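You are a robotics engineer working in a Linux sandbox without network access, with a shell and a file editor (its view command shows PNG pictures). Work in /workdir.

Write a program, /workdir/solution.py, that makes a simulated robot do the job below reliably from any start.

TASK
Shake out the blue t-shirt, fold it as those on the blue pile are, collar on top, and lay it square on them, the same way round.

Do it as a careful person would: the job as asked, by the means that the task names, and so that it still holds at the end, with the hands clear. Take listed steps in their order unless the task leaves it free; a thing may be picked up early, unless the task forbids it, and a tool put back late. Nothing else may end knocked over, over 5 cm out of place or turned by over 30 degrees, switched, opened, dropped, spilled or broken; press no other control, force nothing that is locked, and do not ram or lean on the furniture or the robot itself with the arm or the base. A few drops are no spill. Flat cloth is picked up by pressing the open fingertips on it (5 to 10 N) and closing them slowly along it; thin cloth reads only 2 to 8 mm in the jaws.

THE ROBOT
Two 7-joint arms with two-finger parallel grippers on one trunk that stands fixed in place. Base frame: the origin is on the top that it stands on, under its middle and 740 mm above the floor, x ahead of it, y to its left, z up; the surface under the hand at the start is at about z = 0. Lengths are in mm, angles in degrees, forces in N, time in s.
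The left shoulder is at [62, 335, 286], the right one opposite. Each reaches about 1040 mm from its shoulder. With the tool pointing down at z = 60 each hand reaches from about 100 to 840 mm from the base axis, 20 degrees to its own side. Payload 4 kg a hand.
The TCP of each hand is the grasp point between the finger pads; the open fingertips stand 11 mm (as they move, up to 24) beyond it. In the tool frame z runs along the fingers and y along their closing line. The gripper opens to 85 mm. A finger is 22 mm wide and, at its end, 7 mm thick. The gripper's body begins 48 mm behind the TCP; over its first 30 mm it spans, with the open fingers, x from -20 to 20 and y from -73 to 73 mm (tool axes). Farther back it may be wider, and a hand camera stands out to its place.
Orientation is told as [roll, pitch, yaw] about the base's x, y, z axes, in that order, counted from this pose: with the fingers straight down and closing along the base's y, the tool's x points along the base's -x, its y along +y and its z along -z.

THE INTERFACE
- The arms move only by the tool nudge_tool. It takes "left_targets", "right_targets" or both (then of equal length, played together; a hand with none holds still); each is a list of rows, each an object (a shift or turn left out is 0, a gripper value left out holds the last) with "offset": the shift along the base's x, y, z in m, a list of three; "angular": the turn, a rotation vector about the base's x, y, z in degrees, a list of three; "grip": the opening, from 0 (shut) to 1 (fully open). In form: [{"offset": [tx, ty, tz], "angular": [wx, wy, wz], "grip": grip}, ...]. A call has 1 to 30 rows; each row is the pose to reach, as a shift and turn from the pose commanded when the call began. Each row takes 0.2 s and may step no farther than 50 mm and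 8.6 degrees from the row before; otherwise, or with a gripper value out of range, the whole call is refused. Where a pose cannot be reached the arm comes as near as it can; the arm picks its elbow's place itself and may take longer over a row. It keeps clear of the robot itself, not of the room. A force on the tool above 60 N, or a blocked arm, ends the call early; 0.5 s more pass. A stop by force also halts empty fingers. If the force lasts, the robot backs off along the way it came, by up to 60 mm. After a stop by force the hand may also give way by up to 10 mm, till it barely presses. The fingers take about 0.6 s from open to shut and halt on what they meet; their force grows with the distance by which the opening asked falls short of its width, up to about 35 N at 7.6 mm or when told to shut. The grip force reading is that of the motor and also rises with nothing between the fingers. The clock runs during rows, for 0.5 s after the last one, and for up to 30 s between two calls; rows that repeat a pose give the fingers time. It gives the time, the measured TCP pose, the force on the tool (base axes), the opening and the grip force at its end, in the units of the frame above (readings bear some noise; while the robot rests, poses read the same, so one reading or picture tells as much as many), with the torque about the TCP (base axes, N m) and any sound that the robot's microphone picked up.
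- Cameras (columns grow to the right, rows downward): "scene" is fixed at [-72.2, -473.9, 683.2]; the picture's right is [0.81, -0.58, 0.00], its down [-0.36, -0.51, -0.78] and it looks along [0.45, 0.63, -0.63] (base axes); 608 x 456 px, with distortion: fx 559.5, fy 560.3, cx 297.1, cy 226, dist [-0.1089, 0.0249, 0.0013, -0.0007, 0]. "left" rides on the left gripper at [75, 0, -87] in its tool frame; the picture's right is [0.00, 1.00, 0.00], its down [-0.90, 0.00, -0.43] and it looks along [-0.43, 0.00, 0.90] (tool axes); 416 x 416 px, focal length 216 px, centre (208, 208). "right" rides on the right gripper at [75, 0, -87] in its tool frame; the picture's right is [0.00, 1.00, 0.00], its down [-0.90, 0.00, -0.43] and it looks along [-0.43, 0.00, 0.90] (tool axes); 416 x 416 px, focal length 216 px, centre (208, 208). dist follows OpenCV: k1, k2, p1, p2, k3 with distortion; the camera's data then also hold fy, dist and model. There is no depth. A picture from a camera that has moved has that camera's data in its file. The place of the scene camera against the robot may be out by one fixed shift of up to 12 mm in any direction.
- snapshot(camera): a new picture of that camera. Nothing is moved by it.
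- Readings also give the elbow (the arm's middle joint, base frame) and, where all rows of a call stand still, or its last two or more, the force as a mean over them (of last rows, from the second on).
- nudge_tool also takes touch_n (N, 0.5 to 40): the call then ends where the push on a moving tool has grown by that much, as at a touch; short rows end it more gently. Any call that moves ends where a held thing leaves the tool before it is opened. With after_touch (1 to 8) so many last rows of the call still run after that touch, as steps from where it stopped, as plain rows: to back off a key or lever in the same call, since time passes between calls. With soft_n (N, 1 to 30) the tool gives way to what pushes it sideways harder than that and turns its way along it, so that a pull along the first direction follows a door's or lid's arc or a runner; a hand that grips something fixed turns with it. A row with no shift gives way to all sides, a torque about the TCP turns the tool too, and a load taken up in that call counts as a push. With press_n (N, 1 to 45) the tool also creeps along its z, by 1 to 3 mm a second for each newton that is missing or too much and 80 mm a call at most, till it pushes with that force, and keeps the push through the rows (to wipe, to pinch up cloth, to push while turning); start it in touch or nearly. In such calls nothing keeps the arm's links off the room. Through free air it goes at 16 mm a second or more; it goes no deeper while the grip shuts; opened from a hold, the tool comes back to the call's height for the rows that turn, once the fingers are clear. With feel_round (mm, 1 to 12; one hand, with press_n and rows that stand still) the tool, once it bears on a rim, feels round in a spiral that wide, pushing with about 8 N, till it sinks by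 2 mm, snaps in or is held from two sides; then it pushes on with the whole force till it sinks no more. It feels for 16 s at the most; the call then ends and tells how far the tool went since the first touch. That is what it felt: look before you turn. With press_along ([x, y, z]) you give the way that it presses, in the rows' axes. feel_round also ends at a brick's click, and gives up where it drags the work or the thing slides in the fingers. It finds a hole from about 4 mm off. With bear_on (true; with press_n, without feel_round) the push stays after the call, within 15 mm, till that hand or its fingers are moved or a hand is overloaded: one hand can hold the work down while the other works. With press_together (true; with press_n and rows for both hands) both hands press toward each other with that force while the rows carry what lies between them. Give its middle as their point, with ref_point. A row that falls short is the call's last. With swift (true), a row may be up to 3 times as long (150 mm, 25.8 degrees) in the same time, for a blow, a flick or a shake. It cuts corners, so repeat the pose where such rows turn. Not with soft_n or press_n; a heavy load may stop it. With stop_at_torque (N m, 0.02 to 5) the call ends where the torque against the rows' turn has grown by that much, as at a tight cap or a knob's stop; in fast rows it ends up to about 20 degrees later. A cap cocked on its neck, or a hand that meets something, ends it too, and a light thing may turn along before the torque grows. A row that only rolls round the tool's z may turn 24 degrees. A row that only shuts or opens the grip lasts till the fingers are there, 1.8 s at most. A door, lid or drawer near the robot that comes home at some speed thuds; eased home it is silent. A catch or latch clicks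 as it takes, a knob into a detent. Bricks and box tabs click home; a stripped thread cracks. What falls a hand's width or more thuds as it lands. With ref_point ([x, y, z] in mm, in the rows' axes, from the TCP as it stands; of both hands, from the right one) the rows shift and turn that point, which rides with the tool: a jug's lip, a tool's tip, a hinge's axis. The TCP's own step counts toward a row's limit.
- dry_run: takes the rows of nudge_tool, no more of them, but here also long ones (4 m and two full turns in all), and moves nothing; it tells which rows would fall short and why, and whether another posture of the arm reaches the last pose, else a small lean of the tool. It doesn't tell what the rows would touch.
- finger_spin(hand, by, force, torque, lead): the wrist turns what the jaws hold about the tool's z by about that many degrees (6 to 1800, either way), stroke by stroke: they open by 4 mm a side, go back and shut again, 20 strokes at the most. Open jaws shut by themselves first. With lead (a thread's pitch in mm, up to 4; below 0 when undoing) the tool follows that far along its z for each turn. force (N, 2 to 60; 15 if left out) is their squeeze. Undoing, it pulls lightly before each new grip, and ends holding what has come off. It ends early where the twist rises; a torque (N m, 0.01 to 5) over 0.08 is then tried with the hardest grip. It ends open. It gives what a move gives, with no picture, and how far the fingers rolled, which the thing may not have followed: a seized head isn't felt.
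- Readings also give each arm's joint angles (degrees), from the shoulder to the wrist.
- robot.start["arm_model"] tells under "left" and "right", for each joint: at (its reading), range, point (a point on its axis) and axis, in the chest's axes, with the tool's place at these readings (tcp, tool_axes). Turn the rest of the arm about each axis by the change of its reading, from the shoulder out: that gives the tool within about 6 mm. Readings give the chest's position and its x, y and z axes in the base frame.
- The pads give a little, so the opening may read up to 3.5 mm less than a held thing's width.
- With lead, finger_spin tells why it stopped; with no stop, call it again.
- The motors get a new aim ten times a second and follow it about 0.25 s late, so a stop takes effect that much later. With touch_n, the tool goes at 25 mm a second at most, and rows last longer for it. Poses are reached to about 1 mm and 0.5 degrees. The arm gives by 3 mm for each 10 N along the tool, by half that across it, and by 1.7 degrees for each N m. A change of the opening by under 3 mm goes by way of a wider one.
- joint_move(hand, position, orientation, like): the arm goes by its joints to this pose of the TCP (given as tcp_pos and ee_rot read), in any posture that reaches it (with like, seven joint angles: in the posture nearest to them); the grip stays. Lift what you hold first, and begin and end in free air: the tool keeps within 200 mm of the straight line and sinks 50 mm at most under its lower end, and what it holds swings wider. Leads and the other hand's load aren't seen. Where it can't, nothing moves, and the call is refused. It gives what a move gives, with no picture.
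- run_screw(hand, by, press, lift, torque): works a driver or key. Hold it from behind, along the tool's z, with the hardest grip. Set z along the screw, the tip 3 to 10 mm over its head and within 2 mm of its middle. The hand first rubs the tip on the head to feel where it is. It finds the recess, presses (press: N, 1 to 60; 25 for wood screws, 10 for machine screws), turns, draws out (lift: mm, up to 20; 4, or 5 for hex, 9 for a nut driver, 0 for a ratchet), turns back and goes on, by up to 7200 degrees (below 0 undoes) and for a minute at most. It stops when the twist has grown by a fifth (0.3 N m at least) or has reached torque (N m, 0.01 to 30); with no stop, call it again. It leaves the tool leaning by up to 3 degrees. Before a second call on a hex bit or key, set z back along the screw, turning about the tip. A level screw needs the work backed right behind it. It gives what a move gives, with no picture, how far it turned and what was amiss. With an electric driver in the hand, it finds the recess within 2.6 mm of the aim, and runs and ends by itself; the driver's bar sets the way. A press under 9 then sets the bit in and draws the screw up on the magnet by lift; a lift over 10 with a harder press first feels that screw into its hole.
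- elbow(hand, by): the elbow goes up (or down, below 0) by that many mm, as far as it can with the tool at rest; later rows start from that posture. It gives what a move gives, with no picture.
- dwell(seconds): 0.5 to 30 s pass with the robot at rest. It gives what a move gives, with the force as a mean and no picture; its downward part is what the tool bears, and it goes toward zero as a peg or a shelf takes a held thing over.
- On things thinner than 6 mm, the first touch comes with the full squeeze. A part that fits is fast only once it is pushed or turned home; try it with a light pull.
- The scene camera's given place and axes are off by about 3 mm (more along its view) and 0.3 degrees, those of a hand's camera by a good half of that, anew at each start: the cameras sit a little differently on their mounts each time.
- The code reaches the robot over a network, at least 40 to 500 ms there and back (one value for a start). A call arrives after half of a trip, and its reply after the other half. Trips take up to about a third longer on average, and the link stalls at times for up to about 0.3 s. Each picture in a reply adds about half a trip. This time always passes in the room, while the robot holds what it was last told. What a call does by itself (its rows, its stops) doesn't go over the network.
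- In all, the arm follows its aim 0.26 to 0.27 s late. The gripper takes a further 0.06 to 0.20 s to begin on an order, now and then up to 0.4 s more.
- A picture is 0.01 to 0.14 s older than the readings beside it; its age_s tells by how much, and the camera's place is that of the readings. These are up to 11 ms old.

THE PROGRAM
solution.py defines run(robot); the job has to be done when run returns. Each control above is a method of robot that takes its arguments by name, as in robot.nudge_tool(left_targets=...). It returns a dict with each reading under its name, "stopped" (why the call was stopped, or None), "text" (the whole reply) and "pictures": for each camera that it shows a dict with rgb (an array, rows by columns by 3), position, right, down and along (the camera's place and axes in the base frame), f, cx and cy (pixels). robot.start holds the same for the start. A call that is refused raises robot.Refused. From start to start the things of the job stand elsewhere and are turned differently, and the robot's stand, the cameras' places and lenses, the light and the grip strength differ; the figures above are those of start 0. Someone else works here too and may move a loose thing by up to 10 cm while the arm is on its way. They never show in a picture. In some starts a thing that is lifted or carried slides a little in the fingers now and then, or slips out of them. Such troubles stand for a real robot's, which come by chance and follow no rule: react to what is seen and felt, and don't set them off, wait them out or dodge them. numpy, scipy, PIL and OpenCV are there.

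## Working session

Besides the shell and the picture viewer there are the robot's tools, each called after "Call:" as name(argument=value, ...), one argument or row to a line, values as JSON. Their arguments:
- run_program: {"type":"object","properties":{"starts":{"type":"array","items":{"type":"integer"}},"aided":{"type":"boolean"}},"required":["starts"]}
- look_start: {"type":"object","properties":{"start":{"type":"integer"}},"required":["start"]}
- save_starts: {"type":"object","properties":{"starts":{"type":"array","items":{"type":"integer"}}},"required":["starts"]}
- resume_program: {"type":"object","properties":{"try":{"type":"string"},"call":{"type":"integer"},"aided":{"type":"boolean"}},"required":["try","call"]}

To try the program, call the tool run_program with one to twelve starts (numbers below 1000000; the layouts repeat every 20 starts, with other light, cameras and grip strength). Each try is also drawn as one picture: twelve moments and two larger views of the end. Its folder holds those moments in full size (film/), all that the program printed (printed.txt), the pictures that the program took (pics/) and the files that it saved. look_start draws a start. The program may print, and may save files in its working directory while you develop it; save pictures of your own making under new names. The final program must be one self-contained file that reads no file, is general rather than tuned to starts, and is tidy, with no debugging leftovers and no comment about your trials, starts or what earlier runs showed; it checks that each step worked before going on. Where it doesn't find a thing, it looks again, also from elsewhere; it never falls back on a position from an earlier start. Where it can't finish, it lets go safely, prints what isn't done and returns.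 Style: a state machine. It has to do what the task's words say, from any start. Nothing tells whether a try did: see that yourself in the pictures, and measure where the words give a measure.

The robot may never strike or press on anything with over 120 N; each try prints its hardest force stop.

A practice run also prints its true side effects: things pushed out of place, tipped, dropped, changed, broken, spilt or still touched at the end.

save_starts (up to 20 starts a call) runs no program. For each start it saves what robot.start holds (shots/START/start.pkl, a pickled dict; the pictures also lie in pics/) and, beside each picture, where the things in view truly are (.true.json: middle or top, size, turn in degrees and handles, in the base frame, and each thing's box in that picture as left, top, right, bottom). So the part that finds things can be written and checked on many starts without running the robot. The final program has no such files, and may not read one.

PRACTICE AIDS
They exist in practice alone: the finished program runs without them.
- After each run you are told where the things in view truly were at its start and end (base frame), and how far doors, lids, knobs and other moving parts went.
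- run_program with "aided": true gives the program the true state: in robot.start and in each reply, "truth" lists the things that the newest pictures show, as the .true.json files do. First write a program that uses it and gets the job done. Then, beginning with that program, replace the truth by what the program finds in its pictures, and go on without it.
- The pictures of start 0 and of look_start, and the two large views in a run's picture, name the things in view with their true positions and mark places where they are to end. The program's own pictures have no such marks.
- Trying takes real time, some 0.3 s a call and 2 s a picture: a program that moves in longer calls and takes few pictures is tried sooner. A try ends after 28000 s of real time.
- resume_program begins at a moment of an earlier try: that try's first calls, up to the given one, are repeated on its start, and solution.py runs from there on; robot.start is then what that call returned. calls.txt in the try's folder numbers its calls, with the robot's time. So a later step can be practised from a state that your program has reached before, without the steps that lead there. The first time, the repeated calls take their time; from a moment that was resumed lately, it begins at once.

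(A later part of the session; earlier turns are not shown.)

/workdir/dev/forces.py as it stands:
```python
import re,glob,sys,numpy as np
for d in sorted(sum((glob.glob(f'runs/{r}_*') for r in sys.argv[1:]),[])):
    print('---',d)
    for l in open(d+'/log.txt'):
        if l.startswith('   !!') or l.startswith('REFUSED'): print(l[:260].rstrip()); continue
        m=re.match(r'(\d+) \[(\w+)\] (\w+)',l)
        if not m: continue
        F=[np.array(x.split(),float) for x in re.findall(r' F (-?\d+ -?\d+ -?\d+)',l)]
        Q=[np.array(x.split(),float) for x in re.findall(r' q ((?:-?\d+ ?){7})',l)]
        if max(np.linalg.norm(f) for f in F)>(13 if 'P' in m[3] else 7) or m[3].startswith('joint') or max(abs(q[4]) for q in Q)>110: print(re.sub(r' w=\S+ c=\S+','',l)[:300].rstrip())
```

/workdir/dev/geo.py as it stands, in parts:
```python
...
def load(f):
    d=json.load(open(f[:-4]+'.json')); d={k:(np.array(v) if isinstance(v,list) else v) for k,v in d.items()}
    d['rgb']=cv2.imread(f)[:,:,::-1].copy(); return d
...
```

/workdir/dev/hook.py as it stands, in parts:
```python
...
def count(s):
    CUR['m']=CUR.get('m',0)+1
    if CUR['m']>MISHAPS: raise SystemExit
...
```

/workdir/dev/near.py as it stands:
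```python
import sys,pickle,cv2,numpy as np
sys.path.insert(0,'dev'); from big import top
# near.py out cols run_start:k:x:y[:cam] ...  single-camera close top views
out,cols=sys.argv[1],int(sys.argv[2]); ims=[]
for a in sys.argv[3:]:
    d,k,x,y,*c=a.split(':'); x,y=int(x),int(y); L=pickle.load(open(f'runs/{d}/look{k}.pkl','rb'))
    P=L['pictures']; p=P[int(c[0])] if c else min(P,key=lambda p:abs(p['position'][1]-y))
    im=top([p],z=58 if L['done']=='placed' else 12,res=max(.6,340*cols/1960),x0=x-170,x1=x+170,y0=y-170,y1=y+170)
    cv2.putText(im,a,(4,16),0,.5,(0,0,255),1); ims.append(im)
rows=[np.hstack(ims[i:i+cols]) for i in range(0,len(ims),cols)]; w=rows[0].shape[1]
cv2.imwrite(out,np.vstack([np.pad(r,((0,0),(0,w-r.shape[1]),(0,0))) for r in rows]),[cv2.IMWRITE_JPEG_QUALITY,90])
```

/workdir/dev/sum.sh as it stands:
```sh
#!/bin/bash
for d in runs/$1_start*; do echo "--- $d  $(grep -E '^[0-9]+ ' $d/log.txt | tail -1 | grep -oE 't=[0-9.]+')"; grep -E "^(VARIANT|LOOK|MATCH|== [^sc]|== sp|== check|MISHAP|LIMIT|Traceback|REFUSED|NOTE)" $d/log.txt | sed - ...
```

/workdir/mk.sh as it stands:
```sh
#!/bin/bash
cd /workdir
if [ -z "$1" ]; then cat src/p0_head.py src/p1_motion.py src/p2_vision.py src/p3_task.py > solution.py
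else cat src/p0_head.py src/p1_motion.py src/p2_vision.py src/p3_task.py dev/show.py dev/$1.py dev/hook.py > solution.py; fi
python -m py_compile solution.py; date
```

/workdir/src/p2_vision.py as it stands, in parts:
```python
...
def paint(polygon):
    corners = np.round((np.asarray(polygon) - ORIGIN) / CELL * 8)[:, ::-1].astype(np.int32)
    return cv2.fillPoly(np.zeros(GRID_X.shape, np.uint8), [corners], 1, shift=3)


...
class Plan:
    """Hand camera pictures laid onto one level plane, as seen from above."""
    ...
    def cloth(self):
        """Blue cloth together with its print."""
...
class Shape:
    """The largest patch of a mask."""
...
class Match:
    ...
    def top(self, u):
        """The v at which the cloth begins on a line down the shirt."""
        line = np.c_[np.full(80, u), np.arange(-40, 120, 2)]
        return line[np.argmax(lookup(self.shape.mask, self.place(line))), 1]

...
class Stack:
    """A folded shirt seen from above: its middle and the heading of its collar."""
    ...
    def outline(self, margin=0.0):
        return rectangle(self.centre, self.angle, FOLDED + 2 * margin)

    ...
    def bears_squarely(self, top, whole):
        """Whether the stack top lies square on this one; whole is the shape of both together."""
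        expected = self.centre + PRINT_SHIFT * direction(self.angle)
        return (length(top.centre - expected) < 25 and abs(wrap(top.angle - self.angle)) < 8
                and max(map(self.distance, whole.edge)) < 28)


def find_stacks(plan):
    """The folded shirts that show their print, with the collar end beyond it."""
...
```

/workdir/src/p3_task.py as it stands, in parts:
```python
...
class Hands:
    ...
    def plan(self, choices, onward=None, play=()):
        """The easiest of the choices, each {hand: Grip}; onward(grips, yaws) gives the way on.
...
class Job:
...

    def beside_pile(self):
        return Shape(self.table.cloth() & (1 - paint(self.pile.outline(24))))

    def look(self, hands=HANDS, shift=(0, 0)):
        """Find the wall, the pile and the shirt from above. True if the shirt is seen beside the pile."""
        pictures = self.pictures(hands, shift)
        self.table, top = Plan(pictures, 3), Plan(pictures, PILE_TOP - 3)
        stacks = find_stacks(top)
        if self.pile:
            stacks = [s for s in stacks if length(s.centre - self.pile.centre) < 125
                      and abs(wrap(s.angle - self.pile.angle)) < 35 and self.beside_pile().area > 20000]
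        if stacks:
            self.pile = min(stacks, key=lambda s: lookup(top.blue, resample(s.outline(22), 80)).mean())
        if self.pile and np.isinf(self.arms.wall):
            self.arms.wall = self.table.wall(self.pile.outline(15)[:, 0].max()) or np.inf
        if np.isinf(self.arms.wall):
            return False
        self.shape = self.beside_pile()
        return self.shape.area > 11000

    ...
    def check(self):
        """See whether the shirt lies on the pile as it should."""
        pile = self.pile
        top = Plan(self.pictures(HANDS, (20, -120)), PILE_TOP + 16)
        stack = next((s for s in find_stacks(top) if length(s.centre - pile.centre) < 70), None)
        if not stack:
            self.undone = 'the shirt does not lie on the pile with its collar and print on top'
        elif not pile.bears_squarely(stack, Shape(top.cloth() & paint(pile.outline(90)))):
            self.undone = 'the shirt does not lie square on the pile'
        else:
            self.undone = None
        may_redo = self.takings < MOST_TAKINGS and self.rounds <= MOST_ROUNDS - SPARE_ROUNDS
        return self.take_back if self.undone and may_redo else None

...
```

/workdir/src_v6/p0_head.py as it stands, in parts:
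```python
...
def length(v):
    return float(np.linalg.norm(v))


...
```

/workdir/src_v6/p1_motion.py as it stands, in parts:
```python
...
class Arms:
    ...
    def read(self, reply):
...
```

```bash
cd /workdir; python - <<'E'
p='src/p3_task.py'; s=open(p).read()
def rep(a,b):
    global s
    assert s.count(a)==1,(a,s.count(a)); s=s.replace(a,b)
rep("""        stack = next((s for s in find_stacks(top)""","""        if self.beside_pile(top).area > 18000:
            return self.survey
        stack = next((s for s in find_stacks(top)""")
rep("""    def beside_pile(self):
        return Shape(self.table.cloth() &""","""    def beside_pile(self, plan):
        return Shape(plan.cloth() &""")
rep("self.beside_pile().area > 20000","self.beside_pile(self.table).area > 20000")
rep("self.shape = self.beside_pile()","self.shape = self.beside_pile(self.table)")
open(p,'w').write(s)
E
cat > dev/ck.py <<'E'
import sys,pickle
exec(''.join(open(f'src/{f}.py').read() for f in ('p0_head','p1_motion','p2_vision','p3_task')))
for a in sys.argv[1:]:
    d,k=a.split(':'); L=pickle.load(open(f'runs/{d}/look{k}.pkl','rb')); pile=Stack(*L['pile']); top=Plan(L['pictures'],58)
    st=next((s for s in find_stacks(top) if length(s.centre-pile.centre)<70),None)
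    print(a,Shape(top.cloth()&(1-paint(pile.outline(24)))).area,st and pile.bears_squarely(st,Shape(top.cloth()&paint(pile.outline(90)))))
E
python dev/ck.py 017_start87:16 017_start93:11 017_start90:10 017_start81:12 017_start83:11 017_start83:10; ./mk.sh v5; python dev/fake.py 405 -265 1 up 0 242; rm -rf src_v7; cp -r src src_v7
```

```text
017_start87:16 0.0 True
017_start93:11 0.0 True
017_start90:10 0.0 True
017_start81:12 92.0 True
017_start83:11 0.0 True
017_start83:10 24032.0 True
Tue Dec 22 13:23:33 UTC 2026
The folded shirt lies square on the pile.
```

Call:
run_program(
  starts=[100,102,104,105,108,109,111,112,114,115,116,119],
)

```text
start 100: the program ran to its end; ended at 296 s after 106 calls; force stops 0; side effects: none; picture: runs/018_start100/film.png
truly, at the start (base frame, mm): blue t-shirt middle [160.0, 24.0, 22.0]; folded blue t-shirt middle [355.0, -315.0, 31.0], turned -89.0 degrees; folded blue t-shirt middle [365.0, -310.0, 10.0], turned -91.0 degrees
truly, at the end (base frame, mm): blue t-shirt middle [343.0, -305.0, 59.0]; folded blue t-shirt middle [355.0, -315.0, 31.0], turned -89.0 degrees; folded blue t-shirt middle [365.0, -310.0, 10.0], turned -91.0 degrees
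The folded shirt lies square on the pile.

start 102: the program ran to its end; ended at 303 s after 93 calls; force stops 0; side effects: none; picture: runs/018_start102/film.png
truly, at the start (base frame, mm): blue t-shirt middle [153.0, 86.0, 22.0]; folded blue t-shirt middle [405.0, -265.0, 31.0], turned -89.0 degrees; folded blue t-shirt middle [415.0, -261.0, 10.0], turned -91.0 degrees
truly, at the end (base frame, mm): blue t-shirt middle [398.0, -267.0, 57.0]; folded blue t-shirt middle [405.0, -265.0, 31.0], turned -89.0 degrees; folded blue t-shirt middle [415.0, -261.0, 10.0], turned -91.0 degrees
The folded shirt lies square on the pile.

start 104: the program ran to its end; ended at 284 s after 94 calls; force stops 0; side effects: none; picture: runs/018_start104/film.png
truly, at the start (base frame, mm): blue t-shirt middle [204.0, 63.0, 22.0]; folded blue t-shirt middle [405.0, -365.0, 31.0], turned -89.0 degrees; folded blue t-shirt middle [415.0, -361.0, 10.0], turned -91.0 degrees
truly, at the end (base frame, mm): blue t-shirt middle [402.0, -368.0, 55.0]; folded blue t-shirt middle [405.0, -365.0, 31.0], turned -89.0 degrees
The folded shirt lies square on the pile.

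start 105: the program ran to its end; ended at 396 s after 133 calls; force stops 0; side effects: none; picture: runs/018_start105/film.png
truly, at the start (base frame, mm): blue t-shirt middle [216.0, 73.0, 22.0]; folded blue t-shirt middle [405.0, -315.0, 31.0], turned -89.0 degrees; folded blue t-shirt middle [415.0, -310.0, 10.0], turned -91.0 degrees
truly, at the end (base frame, mm): blue t-shirt middle [395.0, -319.0, 55.0]; folded blue t-shirt middle [405.0, -315.0, 31.0], turned -89.0 degrees
The folded shirt lies square on the pile.

start 108: the program ran to its end; ended at 316 s after 110 calls; force stops 0; side effects: none; picture: runs/018_start108/film.png
truly, at the start (base frame, mm): blue t-shirt middle [178.0, 71.0, 22.0]; folded blue t-shirt middle [405.0, -315.0, 31.0], turned -89.0 degrees; folded blue t-shirt middle [415.0, -310.0, 10.0], turned -91.0 degrees
truly, at the end (base frame, mm): blue t-shirt middle [408.0, -311.0, 56.0]; folded blue t-shirt middle [405.0, -315.0, 31.0], turned -89.0 degrees
The folded shirt lies square on the pile.

start 109: the program ran to its end; ended at 410 s after 138 calls; force stops 0; side effects: none; picture: runs/018_start109/film.png
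truly, at the start (base frame, mm): blue t-shirt middle [44.0, 134.0, 22.0]; folded blue t-shirt middle [305.0, -265.0, 31.0], turned -89.0 degrees; folded blue t-shirt middle [315.0, -261.0, 10.0], turned -91.0 degrees; yellow napkin middle [221.0, 698.0, 14.0]
truly, at the end (base frame, mm): blue t-shirt middle [298.0, -264.0, 55.0]; folded blue t-shirt middle [305.0, -265.0, 31.0], turned -89.0 degrees; folded blue t-shirt middle [315.0, -261.0, 10.0], turned -91.0 degrees
fold_in_half: the left hand fell short by 58 mm
The folded shirt lies square on the pile.

start 111: the program ran to its end; ended at 282 s after 96 calls; force stops 0; side effects: none; picture: runs/018_start111/film.png
truly, at the start (base frame, mm): blue t-shirt middle [189.0, 25.0, 22.0]; folded blue t-shirt middle [405.0, -315.0, 31.0], turned -89.0 degrees; folded blue t-shirt middle [415.0, -310.0, 10.0], turned -91.0 degrees
truly, at the end (base frame, mm): blue t-shirt middle [404.0, -319.0, 57.0]
The folded shirt lies square on the pile.

start 112: the program ran to its end; ended at 739 s after 253 calls; force stops 0; side effects: none; picture: runs/018_start112/film.png
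truly, at the start (base frame, mm): blue t-shirt middle [189.0, 73.0, 22.0]; folded blue t-shirt middle [405.0, -265.0, 31.0], turned -89.0 degrees; folded blue t-shirt middle [415.0, -260.0, 10.0], turned -91.0 degrees
truly, at the end (base frame, mm): blue t-shirt middle [402.0, -266.0, 55.0]; folded blue t-shirt middle [405.0, -265.0, 31.0], turned -89.0 degrees; folded blue t-shirt middle [415.0, -260.0, 10.0], turned -91.0 degrees
lay_out: the left hand has no cloth
lay_out: stopped in row 2 (right hand): the held thing left the tool; the commanded pose is now the measured one
The folded shirt lies square on the pile.

start 114: the program ran to its end; ended at 332 s after 105 calls; force stops 0; side effects: none; picture: runs/018_start114/film.png
truly, at the start (base frame, mm): blue t-shirt middle [162.0, 11.0, 22.0]; folded blue t-shirt middle [405.0, -365.0, 31.0], turned -89.0 degrees; folded blue t-shirt middle [415.0, -360.0, 10.0], turned -91.0 degrees
truly, at the end (base frame, mm): blue t-shirt middle [406.0, -368.0, 56.0]; folded blue t-shirt middle [405.0, -365.0, 31.0], turned -89.0 degrees
The folded shirt lies square on the pile.

start 115: the program ran to its end; ended at 681 s after 219 calls; force stops 0; side effects: none; picture: runs/018_start115/film.png
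truly, at the start (base frame, mm): blue t-shirt middle [117.0, 122.0, 22.0]; folded blue t-shirt middle [305.0, -265.0, 31.0], turned -89.0 degrees; folded blue t-shirt middle [315.0, -261.0, 10.0], turned -91.0 degrees
truly, at the end (base frame, mm): blue t-shirt middle [302.0, -270.0, 57.0]; folded blue t-shirt middle [305.0, -265.0, 31.0], turned -89.0 degrees; folded blue t-shirt middle [315.0, -261.0, 10.0], turned -91.0 degrees
spread: the left hand has no cloth
The folded shirt lies square on the pile.

start 116: the program ran to its end; ended at 274 s after 93 calls; force stops 0; side effects: none; picture: runs/018_start116/film.png
truly, at the start (base frame, mm): blue t-shirt middle [172.0, 113.0, 22.0]; folded blue t-shirt middle [405.0, -265.0, 31.0], turned -89.0 degrees; folded blue t-shirt middle [415.0, -260.0, 10.0], turned -91.0 degrees
truly, at the end (base frame, mm): blue t-shirt middle [401.0, -266.0, 55.0]; folded blue t-shirt middle [405.0, -265.0, 31.0], turned -89.0 degrees; folded blue t-shirt middle [415.0, -260.0, 10.0], turned -91.0 degrees
The folded shirt lies square on the pile.

start 119: the program ran to its end; ended at 735 s after 235 calls; force stops 0; side effects: none; picture: runs/018_start119/film.png
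truly, at the start (base frame, mm): blue t-shirt middle [137.0, 121.0, 22.0]; folded blue t-shirt middle [305.0, -265.0, 31.0], turned -89.0 degrees; folded blue t-shirt middle [315.0, -261.0, 10.0], turned -91.0 degrees
truly, at the end (base frame, mm): blue t-shirt middle [294.0, -268.0, 56.0]; folded blue t-shirt middle [305.0, -265.0, 31.0], turned -89.0 degrees; folded blue t-shirt middle [315.0, -261.0, 10.0], turned -91.0 degrees
The folded shirt lies square on the pile.
```

```bash
cd /workdir; ls runs | grep 018 | tr '\n' ' '; echo; grep -h CHECK runs/018*/log.txt; python dev/forces.py 018 | grep -v 'joint0' | cut -c1-260
```

```text
018_start100 018_start102 018_start104 018_start105 018_start108 018_start109 018_start111 018_start112 018_start114 018_start115 018_start116 018_start119 
LOOK 11 call 106 CHECK [([29.0, -6.0], -2.3)] over 8 None
LOOK 10 call 93 CHECK [([18.0, -10.0], -3.0)] over 9 None
LOOK 10 call 94 CHECK [([19.0, 2.0], 0.9)] over 16 None
LOOK 13 call 133 CHECK [([12.0, -1.0], -3.6)] over 21 None
LOOK 11 call 110 CHECK [([32.0, 3.0], -0.4)] over 7 None
LOOK 13 call 138 CHECK [([18.0, 0.0], -2.6)] over 7 None
LOOK 10 call 96 CHECK [([26.0, -1.0], -1.3)] over 5 None
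LOOK 24 call 253 CHECK [([16.0, -14.0], -5.7)] over 12 None
LOOK 11 call 105 CHECK [([24.0, 1.0], 1.7)] over 11 None
LOOK 22 call 219 CHECK [([26.0, 3.0], -1.8)] over 14 None
LOOK 10 call 93 CHECK [([15.0, 4.0], -4.4)] over 3 None
LOOK 22 call 235 CHECK [([12.0, -3.0], 2.5)] over 12 None
--- runs/018_start100
--- runs/018_start102
--- runs/018_start104
--- runs/018_start105
16 [hang_and_drag] nudge6 t=44.0 | L 391 489 352 r -0 -0 50 F -0 0 -0 o=30.6 q -56 10 -36 89 6 83 149 | R 358 25 26 r -0 0 -103 F -1 0 7 o=4.1 q 49 43 -1 103 0 34 27
45 [take_tail] nudge11 t=133.8 | L 429 344 171 r -7 7 45 F -0 0 0 o=30.1 q -18 20 -9 112 -9 50 150 | R 557 -63 27 r 0 -7 -52 F -2 -2 7 o=4.2 q 19 54 -24 81 34 52 72
46 [hang_and_drag] nudge6 t=136.4 | L 388 490 353 r 0 0 50 F 0 -0 0 o=30.1 q -28 8 -2 90 0 83 156 | R 557 -63 27 r 0 -7 -52 F -2 -1 7 o=4.2 q 19 54 -24 81 34 52 72
--- runs/018_start108
--- runs/018_start109
18 [take_tail] nudge11 t=63.9 | L 291 289 26 r -0 21 65 F 3 -1 7 o=2.4 q -14 36 -2 138 -39 25 165 | R 326 -117 170 r 7 7 -45 F -0 1 -1 o=30.3 q 19 13 -14 123 -9 40 109
19 [hang_and_drag] nudge10 t=66.7 | L 291 289 26 r -0 21 65 F 2 -1 7 o=2.4 q -14 36 -2 138 -39 25 165 | R 390 -489 353 r -0 -0 -50 F -1 -1 1 o=30.3 q -16 7 11 90 -1 83 157
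   !! left hand out of reach, approached as far as the arm can: row 22 (row 22: the arm would meet the other arm; short by 17.0 mm and 3.0 degrees)
--- runs/018_start111
--- runs/018_start112
13 [take_tail] nudge11 t=38.9 | L 426 392 168 r -8 7 44 F -0 1 -0 o=29.6 q -63 40 -71 110 32 59 115 | R 420 -36 26 r 0 0 -98 F -1 0 7 o=2.3 q 22 46 -26 102 31 39 16
14 [hang_and_drag] nudge5 t=40.6 | L 389 490 350 r -0 0 50 F 0 -0 0 o=29.6 q -81 26 -83 89 25 88 128 | R 420 -36 26 r 0 0 -98 F -2 0 8 o=2.3 q 22 46 -26 102 31 39 16
102 [take_tail] nudge11 t=292.4 | L 428 395 168 r -7 7 45 F -0 -0 -0 o=29.8 q -31 22 -17 110 -4 52 153 | R 526 28 29 r 0 0 -43 F -1 -1 7 o=5.9 q 23 58 -29 74 30 56 80
103 [hang_and_drag] nudge5 t=294.1 | L 384 492 354 r -0 -0 50 F -1 -0 0 o=29.8 q -37 7 -12 90 1 82 155 | R 526 28 29 r 0 0 -43 F -0 -2 7 o=5.9 q 23 58 -29 74 30 56 80
147 [spread] nudge14 t=420.1 | L 376 226 461 r 10 1 175 F -0 -9 0 o=2.9 q 25 1 17 78 -11 100 -5 | R 370 12 459 r 10 2 -10 F -0 8 -0 o=3.9 q 21 20 -36 59 5 97 117
169 [take_tail] nudge11 t=481.4 | L 425 396 168 r -7 7 44 F 1 0 -0 o=30.2 q -31 22 -16 110 -5 52 154 | R 462 -1 26 r 0 0 -67 F -1 -1 7 o=3.2 q 30 49 -16 91 17 42 60
--- runs/018_start114
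16 [hang_and_drag] nudge6 t=48.1 | L 386 490 352 r -0 0 50 F -1 -0 0 o=29.8 q -43 8 -18 90 2 82 154 | R 469 -90 26 r -0 0 -71 F -1 -1 7 o=2.1 q 30 44 1 101 -2 36 80
--- runs/018_start115
142 [take_corners] nudge14 t=427.5 | L 474 327 30 r 0 -35 59 F 0 -0 8 o=30.3 q 37 44 16 124 68 26 30 | R 261 124 32 r 0 -7 23 F -0 0 -0 o=29.6 q 56 45 -20 101 34 36 105
--- runs/018_start116
13 [take_tail] nudge11 t=38.4 | L 427 392 167 r -7 7 45 F -0 0 1 o=29.9 q -39 24 -28 110 1 51 147 | R 546 -3 26 r 0 0 -53 F -2 -1 7 o=2.8 q 29 54 -10 75 10 51 86
14 [hang_and_drag] nudge5 t=40.1 | L 388 492 353 r -0 0 50 F 0 0 -0 o=30.3 q -47 9 -24 89 3 83 153 | R 546 -3 26 r 0 0 -53 F -2 -1 7 o=2.8 q 29 54 -10 75 10 51 86
--- runs/018_start119
32 [take_corners] nudge22 t=95.7 | L 478 342 26 r 1 50 120 F -2 1 19 o=30.5 q -39 53 -4 120 -77 48 170 | R 384 -72 32 r 0 0 28 F -1 -0 -1 o=30.0 q 21 42 -25 111 30 34 142
53 [take_tail] nudge11 t=158.2 | L 325 390 167 r -7 7 44 F 1 0 -1 o=29.7 q -51 12 -31 126 -4 47 158 | R 409 120 29 r -0 0 -65 F -2 -1 8 o=5.5 q 42 54 -19 78 20 51 49
54 [hang_and_drag] nudge6 t=160.3 | L 391 493 355 r -0 0 50 F -1 0 -0 o=29.7 q -50 9 -27 89 4 83 152 | R 409 120 29 r -0 0 -65 F -1 -2 8 o=5.5 q 42 54 -19 78 20 51 49
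136 [lay_out] nudge22 t=414.9 | L 130 210 31 r 22 -18 83 F -0 -1 10 o=2.0 q 46 38 -8 138 2 32 38 | R 132 -45 32 r -20 9 -94 F 0 0 1 o=3.0 q 28 41 -34 135 1 12 30
```

```bash
cd /workdir; A=""; for k in 100 102 104 105 108 109 111 112 114 115 116 119; do n=$(grep CHECK runs/018_start$k/log.txt | tail -1 | cut -d' ' -f2); xy=$(grep -m1 '^LOOK 1 ' runs/018_start$k/log.txt | sed -E 's/.*array\(\[ *([0-9]+)\., *(-[0-9]+)\..*/\1:\2/'); A="$A 018_start$k:$n:$xy"; done; echo $A; python dev/near.py /tmp/a.png 4 $A
```

```text
018_start100:11:351:-311 018_start102:10:401:-264 018_start104:10:401:-360 018_start105:13:401:-312 018_start108:11:402:-312 018_start109:13:303:-263 018_start111:10:403:-314 018_start112:24:402:-263 018_start114:11:404:-363 018_start115:22:303:-262 018_start116:10:402:-265 018_start119:22:301:-263
```

View /tmp/a.png

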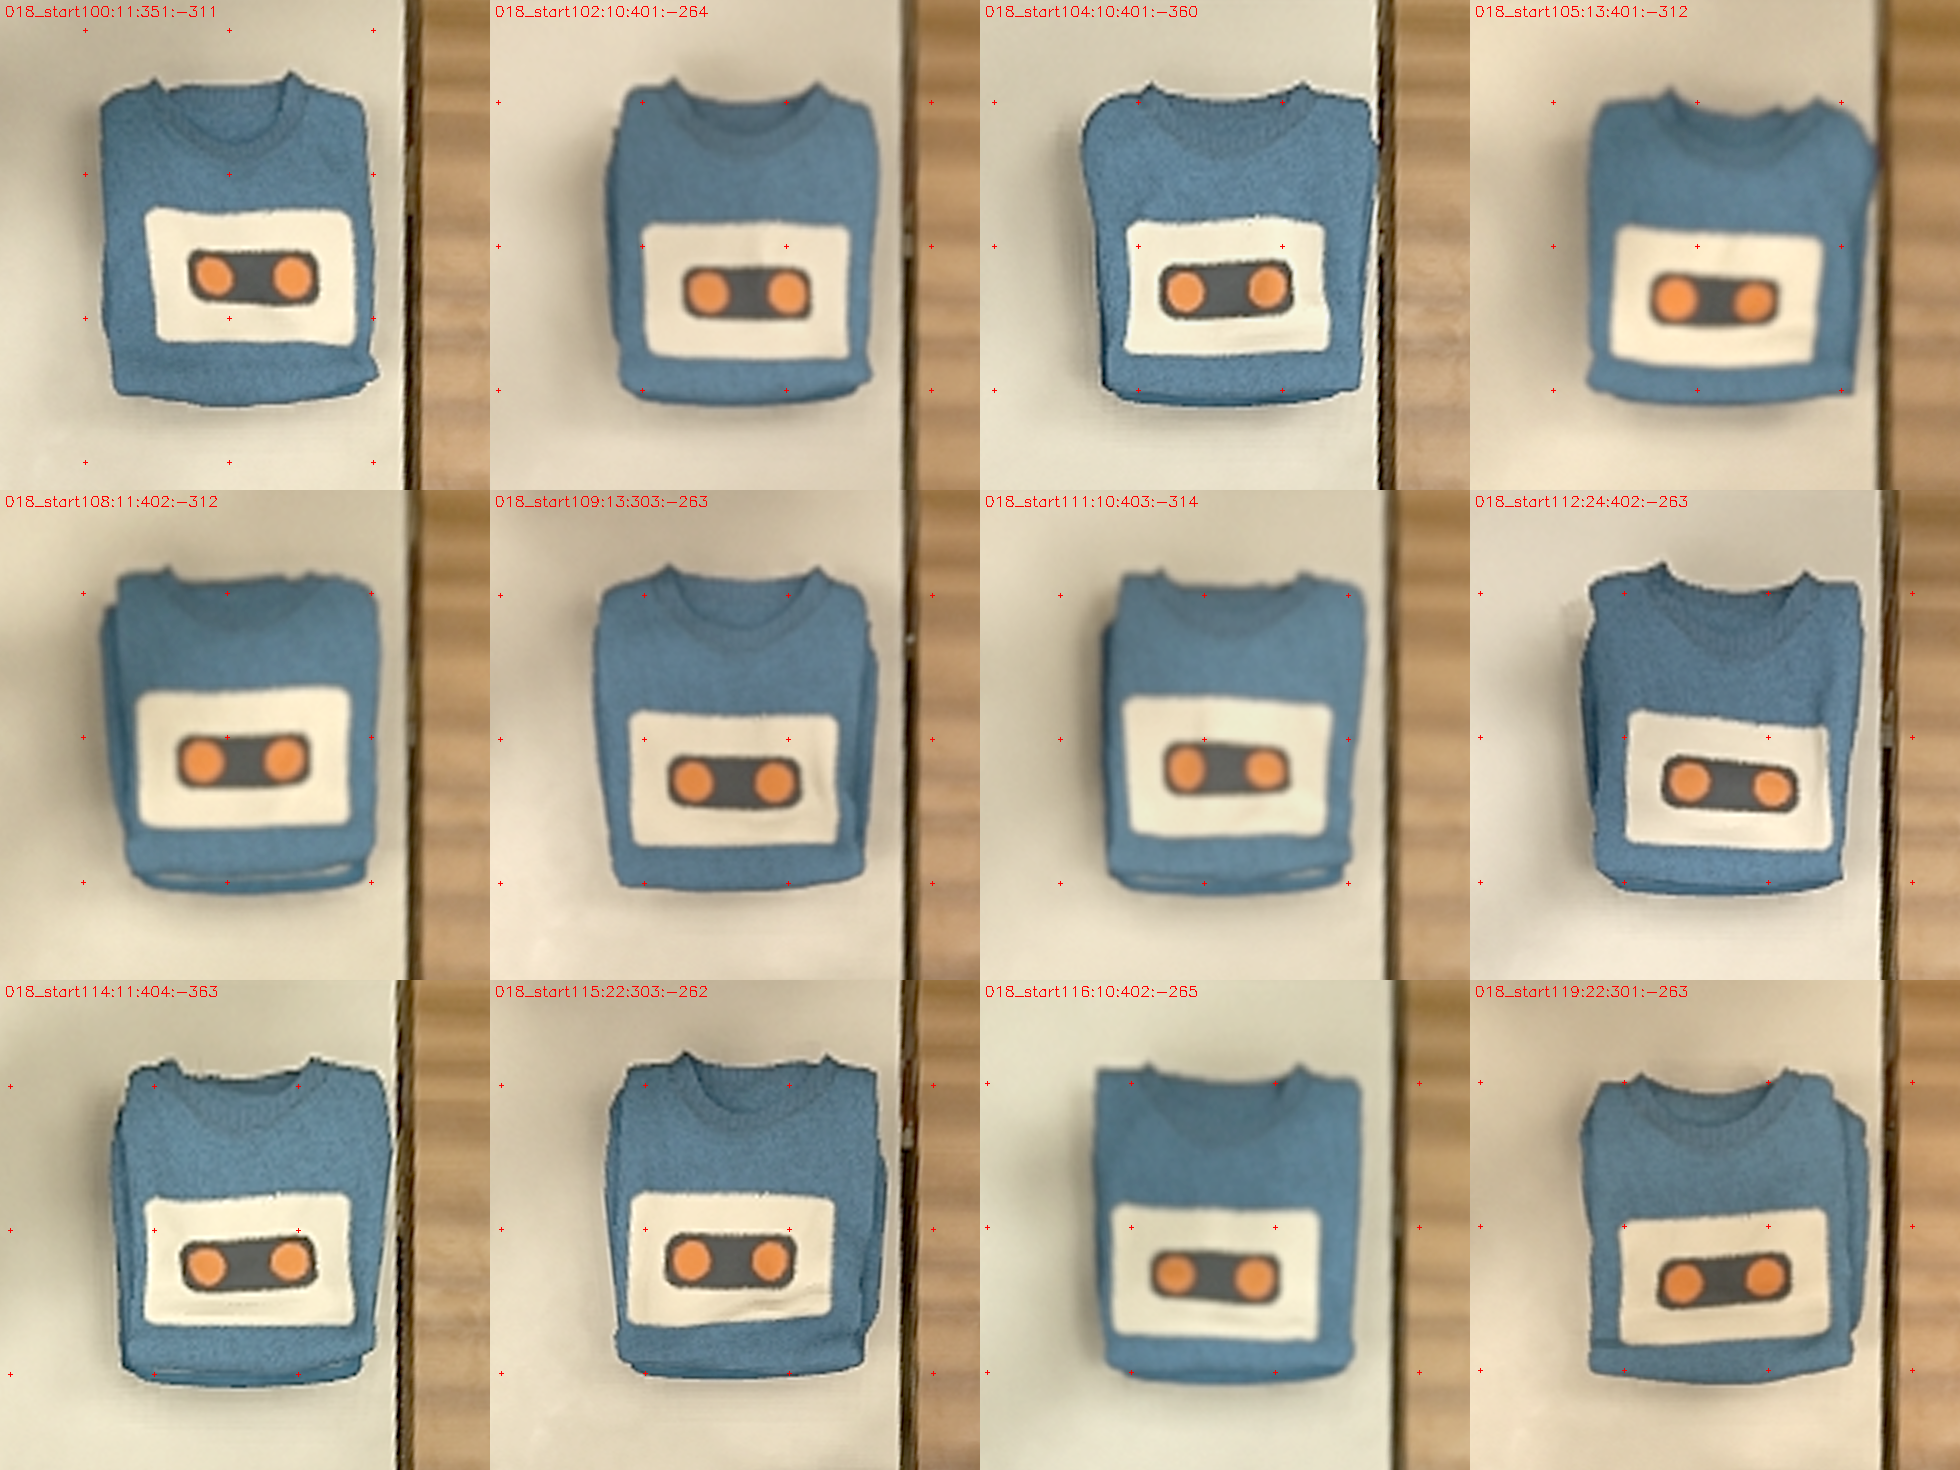

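```bash
cd /workdir; dev/sum.sh 018 | sed -E 's/ short [0-9.]+//g; s/MATCH /M/g; s/\[ */[/g' | awk '/^---/{p=($2~/109|112|115|119|105/)} p' | cut -c1-230; grep -B12 -A8 'would meet' runs/018_start109/log.txt | sed -E 's/ w=\S+ c=\S+//' | cut -c1-230
```

```text
--- runs/018_start105  t=396.1
VARIANT 105 Tue Dec 22 13:24:32 2026|→prepare
L1 c 5 a 20764.0|M81 30.9 [43. 193.] -37.3|→pick_up|→hang_and_drag|→take_tail
L2 c 12 a 40740.0|→hang_and_drag|→take_tail
L3 c 21 a 49752.0|→spread
L4 c 35 a 53052.0|M81 22.7 [422. 247.] -49.1|→pick_up|→hang_and_drag|→take_tail
L5 c 42 a 60560.0|→hang_and_drag|→take_tail
L6 c 51 a 57388.0|→spread
L7 c 65 a 91008.0|M81 15.1 [532. -183.] 105.2|M81 14.8 [511. -170.] 101.6|M35 1.9 [359. -60.] 38.7|→lay_out shoulders 180
L8 c 79 a 125996.0|M81 6.6 [358. -164.] 91.3|M81 6.0 [355. -150.] 90.8|→lay_out hem 90
L9 c 92 a 132388.0|M81 2.9 [120.  49.] -2.3|→fold_side|→review
L10 c 101 a 104296.0|M75 2.2 [123.  56.] -3.6|→fold_side|→review
L11 c 110 a 71484.0|M69 2.1 [124.  53.] -2.7|→fold_in_half|→review
L12 c 121 a 36608.0|M69 3.4 [119.  57.] -3.4|→place|→check
L13 c 133 CHECK [([12.0, -1.0], -3.6)] over 21 None|
--- runs/018_start109  t=409.8
VARIANT 109 Tue Dec 22 13:27:30 2026|→prepare
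L1 c 5 a 6376.0
L2 c 8 a 20752.0|M81 30.2 [6. -35.] 79.0|→pick_up|→hang_and_drag|→take_tail
L3 c 15 a 62512.0|→hang_and_drag|→take_tail
L4 c 24 a 61144.0|→spread
L5 c 36 a 84776.0|M81 16.6 [489. -133.] 107.5|M81 15.6 [484. -83.] 109.5|M35 1.0 [301. -23.] 37.9|→lay_out shoulders 90
L6 c 48 a 128308.0|M81 5.1 [70. 95.] 2.3|M81 6.2 [72. 96.] 2.0|→lay_out hem 0
L7 c 60 a 136448.0|M81 2.4 [323. -98.] 90.8|M81 4.5 [325. -99.] 91.3|→lay_out shoulders 90
L8 c 77 a 131184.0|M81 3.9 [62. 88.] -1.7|M81 5.1 [67. 96.] -3.4|→lay_out hem 90
L9 c 91 a 129232.0|M81 2.6 [62. 93.] -1.2|→fold_side|→review
L10 c 99 a 99056.0|M75 1.9 [62. 92.] -1.3|→fold_side|→review
L11 c 106 a 68880.0|M69 2.6 [64. 95.] -1.6|→fold_in_half|MISHAP in fold_in_half the left hand fell short by 58 mm|→recover|→prepare|→review
L12 c 126 a 36220.0|M69 1.5 [110.  98.] -1.9|→place|→check
L13 c 138 CHECK [([18.0, 0.0], -2.6)] over 7 None|
--- runs/018_start112  t=739.4
VARIANT 112 Tue Dec 22 13:24:31 2026|→prepare
L1 c 3 a 23544.0|M81 30.1 [9. 142.] -19.6|→pick_up|→hang_and_drag|→take_tail
L2 c 10 a 52932.0|→hang_and_drag|→take_tail
L3 c 21 a 55404.0|→spread
L4 c 33 a 102376.0|M81 13.4 [509. 383.] -101.8|M81 11.9 [339. 249.] -35.7|M35 1.3 [341. 251.] -34.9|→lay_out shoulders 90|MISHAP in check_hold the left hand has no cloth|→recover|→hang_and_drag|→take_tail
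L5 c 46 a 52024.0|→spread
L6 c 58 a 77368.0|M81 18.2 [623. -110.] 116.5|M81 17.8 [404. -31.] 46.3|M35 2.3 [450. -75.] 49.5|→lay_out shoulders 90|MISHAP in lay_out stopped in row 2 (right hand): the held thing left the too|→recover|→hang_and_drag|→take_tail
L7 c 71 a 45984.0|→hang_and_drag|→take_tail
L8 c 80 a 59180.0|→spread
L9 c 92 a 51296.0|M81 22.7 [678. -73.] 126.2|→pick_up|→hang_and_drag|→take_tail
L10 c 99 a 54716.0|→hang_and_drag|→take_tail
L11 c 108 a 41888.0|→spread
L12 c 120 a 72536.0|M81 18.3 [600. -97.] 112.6|M81 17.4 [402. 253.] -52.3|M35 5.5 [560.  76.] 161.1|→take_corners|→spread
L13 c 132 a 97796.0|M81 11.9 [220.  89.] 2.7|M81 10.2 [219.  94.] 2.0|M35 3.1 [222.  75.] 7.2|→take_corners|→spread
L14 c 144 a 62128.0|M81 20.8 [386. -29.] 38.5|M81 19.9 [387. -32.] 39.2|M35 3.2 [391. 100.] -12.9|→take_corners|→spread
L15 c 159 a 72604.0|M81 18.9 [239.   8.] 29.3|M81 17.5 [220. 163.] -14.5|M35 3.8 [297. -12.] 65.0|→pick_up|→hang_and_drag|→take_tail
L16 c 166 a 52564.0|→hang_and_drag|→take_tail
L17 c 175 a 49728.0|→spread
L18 c 187 a 99000.0|M81 11.9 [438. 318.] -93.2|M81 10.6 [460. 316.] -96.8|M35 4.5 [387. -12.] 84.6|→lay_out hem 0
L19 c 202 a 131808.0|M81 3.0 [392. -118.] 93.0|M81 4.6 [391. -114.] 92.5|→lay_out shoulders 90
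L20 c 215 a 132024.0|M81 1.9 [124.  93.] -1.1|→fold_side|→review
L21 c 223 a 101344.0|M75 2.2 [124.  92.] -1.3|→fold_side|→review
L22 c 232 a 69776.0|M69 2.2 [124.  93.] -1.4|→fold_in_half|→review
L23 c 241 a 36500.0|M69 2.1 [116.  99.] -2.0|→place|→check
L24 c 253 CHECK [([16.0, -14.0], -5.7)] over 12 None|
--- runs/018_start115  t=680.9
VARIANT 115 Tue Dec 22 13:25:04 2026|→prepare
L1 c 3 a 21388.0|M81 30.3 [87. 323.] -82.5|→pick_up|→hang_and_drag|→take_tail
L2 c 10 a 53836.0|→hang_and_drag|→take_tail
L3 c 19 a 59048.0|→spread
L4 c 31 a 48060.0|M81 21.9 [394. -87.] 60.7|→pick_up|→hang_and_drag|→take_tail
L5 c 38 a 50136.0|→hang_and_drag|→take_tail
L6 c 47 a 49000.0|→spread
L7 c 61 a 39224.0|M81 24.8 [454. 351.] -92.7|→pick_up|→hang_and_drag|→take_tail
L8 c 68 a 44684.0|→hang_and_drag|→take_tail
L9 c 77 a 49080.0|→spread
L10 c 89 a 38728.0|M81 24.7 [337. -57.] 48.1|→pick_up|→hang_and_drag|→take_tail
L11 c 96 a 50028.0|→hang_and_drag|→take_tail
L12 c 105 a 51144.0|→spread|MISHAP in check_hold the left hand has no cloth|→recover|→hang_and_drag|→take_tail
L13 c 118 a 51492.0|→hang_and_drag|→take_tail
L14 c 127 a 46024.0|→spread
L15 c 141 a 75536.0|M81 17.9 [529. 321.] -118.2|M81 15.7 [534. 319.] -119.4|M35 4.6 [504. 201.] 165.3|→take_corners|→spread
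L16 c 153 a 95876.0|M81 14.6 [187.  96.] 8.1|M81 12.3 [595. 142.] -178.0|M35 4.0 [311. 282.] -87.9|→lay_out hem 0
L17 c 166 a 127904.0|M81 4.4 [324. -112.] 91.4|M81 5.3 [322. -100.] 91.2|→lay_out shoulders 90
L18 c 181 a 129748.0|M81 2.8 [60. 94.] 1.5|→fold_side|→review
L19 c 190 a 97768.0|M75 3.4 [59. 93.] 1.7|→fold_side|→review
L20 c 197 a 66024.0|M69 4.4 [62. 91.] 1.6|→fold_in_half|→review
L21 c 207 a 33280.0|M69 4.1 [111.  95.] 1.8|→place|→check
L22 c 219 CHECK [([26.0, 3.0], -1.8)] over 14 None|
--- runs/018_start119  t=735.3
VARIANT 119 Tue Dec 22 13:25:44 2026|→prepare
L1 c 3 a 22676.0|M81 30.2 [319. 106.] 174.9|→pick_up|→hang_and_drag|→take_tail
L2 c 10 a 59548.0|→hang_and_drag|→take_tail
L3 c 19 a 40480.0|→spread
L4 c 31 a 55812.0|M81 22.3 [287. -37.] 45.1|M81 21.0 [291. -37.] 45.4|M35 5.9 [464.  83.] 155.8|→take_corners|→spread
L5 c 43 a 48272.0|M81 23.6 [545. -80.] 121.9|→pick_up|→hang_and_drag|→take_tail
L6 c 50 a 32988.0|→hang_and_drag|→take_tail
L7 c 59 a 66164.0|→spread
L8 c 71 a 76680.0|M81 17.2 [538. -105.] 116.3|M81 16.9 [520. -74.] 115.7|M35 3.2 [297.  16.] 34.5|→lay_out shoulders 180
L9 c 84 a 113184.0|M81 11.2 [351. -92.] 99.6|M81 10.4 [348. -89.] 98.5|→pick_up|→hang_and_drag|→take_tail
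L10 c 91 a 53912.0|→hang_and_drag|→take_tail
L11 c 100 a 53144.0|→spread
L12 c 112 a 63844.0|M81 21.1 [416. -127.] 87.2|M81 20.0 [334. 273.] -53.2|M35 3.2 [306.  52.] 22.2|→take_corners|→spread
L13 c 127 a 99812.0|M81 15.2 [115. 150.] -7.3|M81 13.0 [112. 141.] -5.0|M35 2.3 [281. -51.] 69.8|→lay_out shoulders 90
L14 c 140 a 120800.0|M81 9.3 [51. 55.] 8.2|M81 6.8 [65. 92.] 0.7|→lay_out hem 90
L15 c 154 a 129368.0|M81 3.8 [74. 105.] -2.4|M81 3.9 [76. 102.] -1.9|→lay_out hem 90
L16 c 166 a 128492.0|M81 4.6 [76. 103.] -1.4|M81 3.6 [79. 101.] -1.0|→lay_out hem 90
L17 c 182 a 130080.0|M81 4.2 [76. 82.] 1.4|M81 3.7 [80. 87.] -0.2|→lay_out shoulders 90
L18 c 196 a 131808.0|M81 2.4 [47. 91.] 0.6|→fold_side|→review
L19 c 207 a 99852.0|M75 3.2 [48. 85.] 1.7|→fold_side|→review
L20 c 214 a 67476.0|M69 3.4 [48. 92.] 0.7|→fold_in_half|→review
L21 c 223 a 34792.0|M69 3.5 [104.  96.] 0.0|→place|→check
L22 c 235 CHECK [([12.0, -3.0], 2.5)] over 12 None|
103 [fold_side] nudge10 t=313.2 | L 458 73 170 r -30 -9 3 F -2 -0 0 o=29.8 q -21 33 -54 116 9 21 149 | R 160 77 177 r -20 0 0 F -1 -1 1 o=30.2 q 65 39 -24 83 16 82 89
== review
104 [review] nudge10 t=316.0 | L 293 176 478 r -1 -0 -0 F 0 -0 0 o=85.5 q -44 -7 -64 77 -7 105 159 | R 295 -174 479 r 0 0 0 F 0 0 -0 o=85.2 q 22 -2 -11 77 -1 105 148
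LOOK 11 call 106 wall 528.0 pile (array([ 303., -263.]), 1.7) area 68880.0
MATCH 69 2.6 short 2.1 [64. 95.] -1.6
== fold_in_half
PINCH cost 173.7 {'left': [474.0, 158.0, 8.0, -11.0, 20.0, 320.0], 'right': [474.0, 18.0, 8.0, -7.0, -15.0, -324.0]}
107 [fold_in_half] nudge23 t=322.1 | L 380 172 313 r 8 9 158 F -0 0 0 o=38.1 q -96 -37 -70 104 -46 91 54 | R 379 -84 313 r -6 5 -159 F 0 0 1 o=37.6 q 27 9 -9 96 -3 68 -12
108 [fold_in_half] nudge23 t=327.4 | L 466 165 145 r -6 -21 -46 F -0 0 -0 o=38.1 q -121 -66 -80 118 -83 98 -74 | R 467 8 147 r 6 -14 43 F 1 -1 0 o=37.6 q 48 31 20 100 -30 41 -147
109 [fold_in_half] nudge4 t=328.9 | L 468 166 37 r -8 -21 -38 F 1 -0 -1 o=38.1 q -125 -77 -92 123 -98 95 -73 | R 471 10 36 r 8 -14 35 F -0 -1 -0 o=37.6 q 42 43 12 104 -42 25 -141
110 [fold_in_half] nudge15P t=332.6 | L 456 152 29 r -8 -21 -38 F 1 1 4 o=3.4 q -122 -77 -93 125 -99 94 -74 | R 462 26 28 r 8 -14 35 F 1 -1 6 o=6.2 q 45 44 12 104 -43 24 -143
111 [fold_in_half] nudge24 t=337.6 | L 176 157 106 r -7 -8 -138 F -0 0 0 o=2.7 q -81 -58 -79 138 -53 82 -5 | R 159 30 91 r -7 -6 138 F -1 -0 0 o=5.2 q 72 24 0 127 -9 20 -106
   !! left hand out of reach, approached as far as the arm can: row 22 (row 22: the arm would meet the other arm; short by 17.0 mm and 3.0 degrees)
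MISHAP in fold_in_half the left hand fell short by 58 mm
== recover
112 [recover] nudge1 t=338.5 | L 176 157 106 r -7 -8 -138 F -1 -0 1 o=2.7 q -81 -58 -79 138 -53 82 -5 | R 159 30 92 r -7 -7 138 F 0 -0 -0 o=5.2 q 72 24 0 127 -9 20 -106
113 [recover] nudge1 t=339.8 | L 176 157 106 r -7 -8 -138 F 0 0 -1 o=44.7 q -81 -58 -79 138 -53 82 -5 | R 159 30 92 r -7 -7 138 F -0 1 0 o=5.2 q 72 24 0 127 -9 20 -106
114 [recover] nudge2 t=340.9 | L 176 157 161 r -7 -8 -138 F -1 1 -0 o=44.7 q -76 -53 -69 133 -44 88 -11 | R 159 30 91 r -7 -7 138 F 0 -0 1 o=5.2 q 72 24 0 127 -9 20 -106
115 [recover] nudge1 t=341.8 | L 177 157 162 r -7 -8 -138 F 0 0 -0 o=44.7 q -76 -53 -70 132 -44 88 -11 | R 159 30 92 r -7 -7 138 F -0 -0 -1 o=5.2 q 72 24 0 127 -9 20 -106
116 [recover] nudge1 t=343.1 | L 177 157 162 r -7 -8 -138 F 1 0 0 o=44.7 q -76 -53 -70 132 -44 88 -11 | R 159 30 90 r -7 -7 138 F -0 -0 -1 o=45.3 q 72 24 0 127 -9 20 -106
117 [recover] nudge2 t=344.1 | L 177 157 162 r -7 -8 -138 F 0 0 -0 o=44.7 q -76 -53 -70 132 -44 88 -11 | R 159 28 164 r -7 -7 138 F 0 -0 0 o=45.3 q 74 14 3 122 -6 35 -109
```

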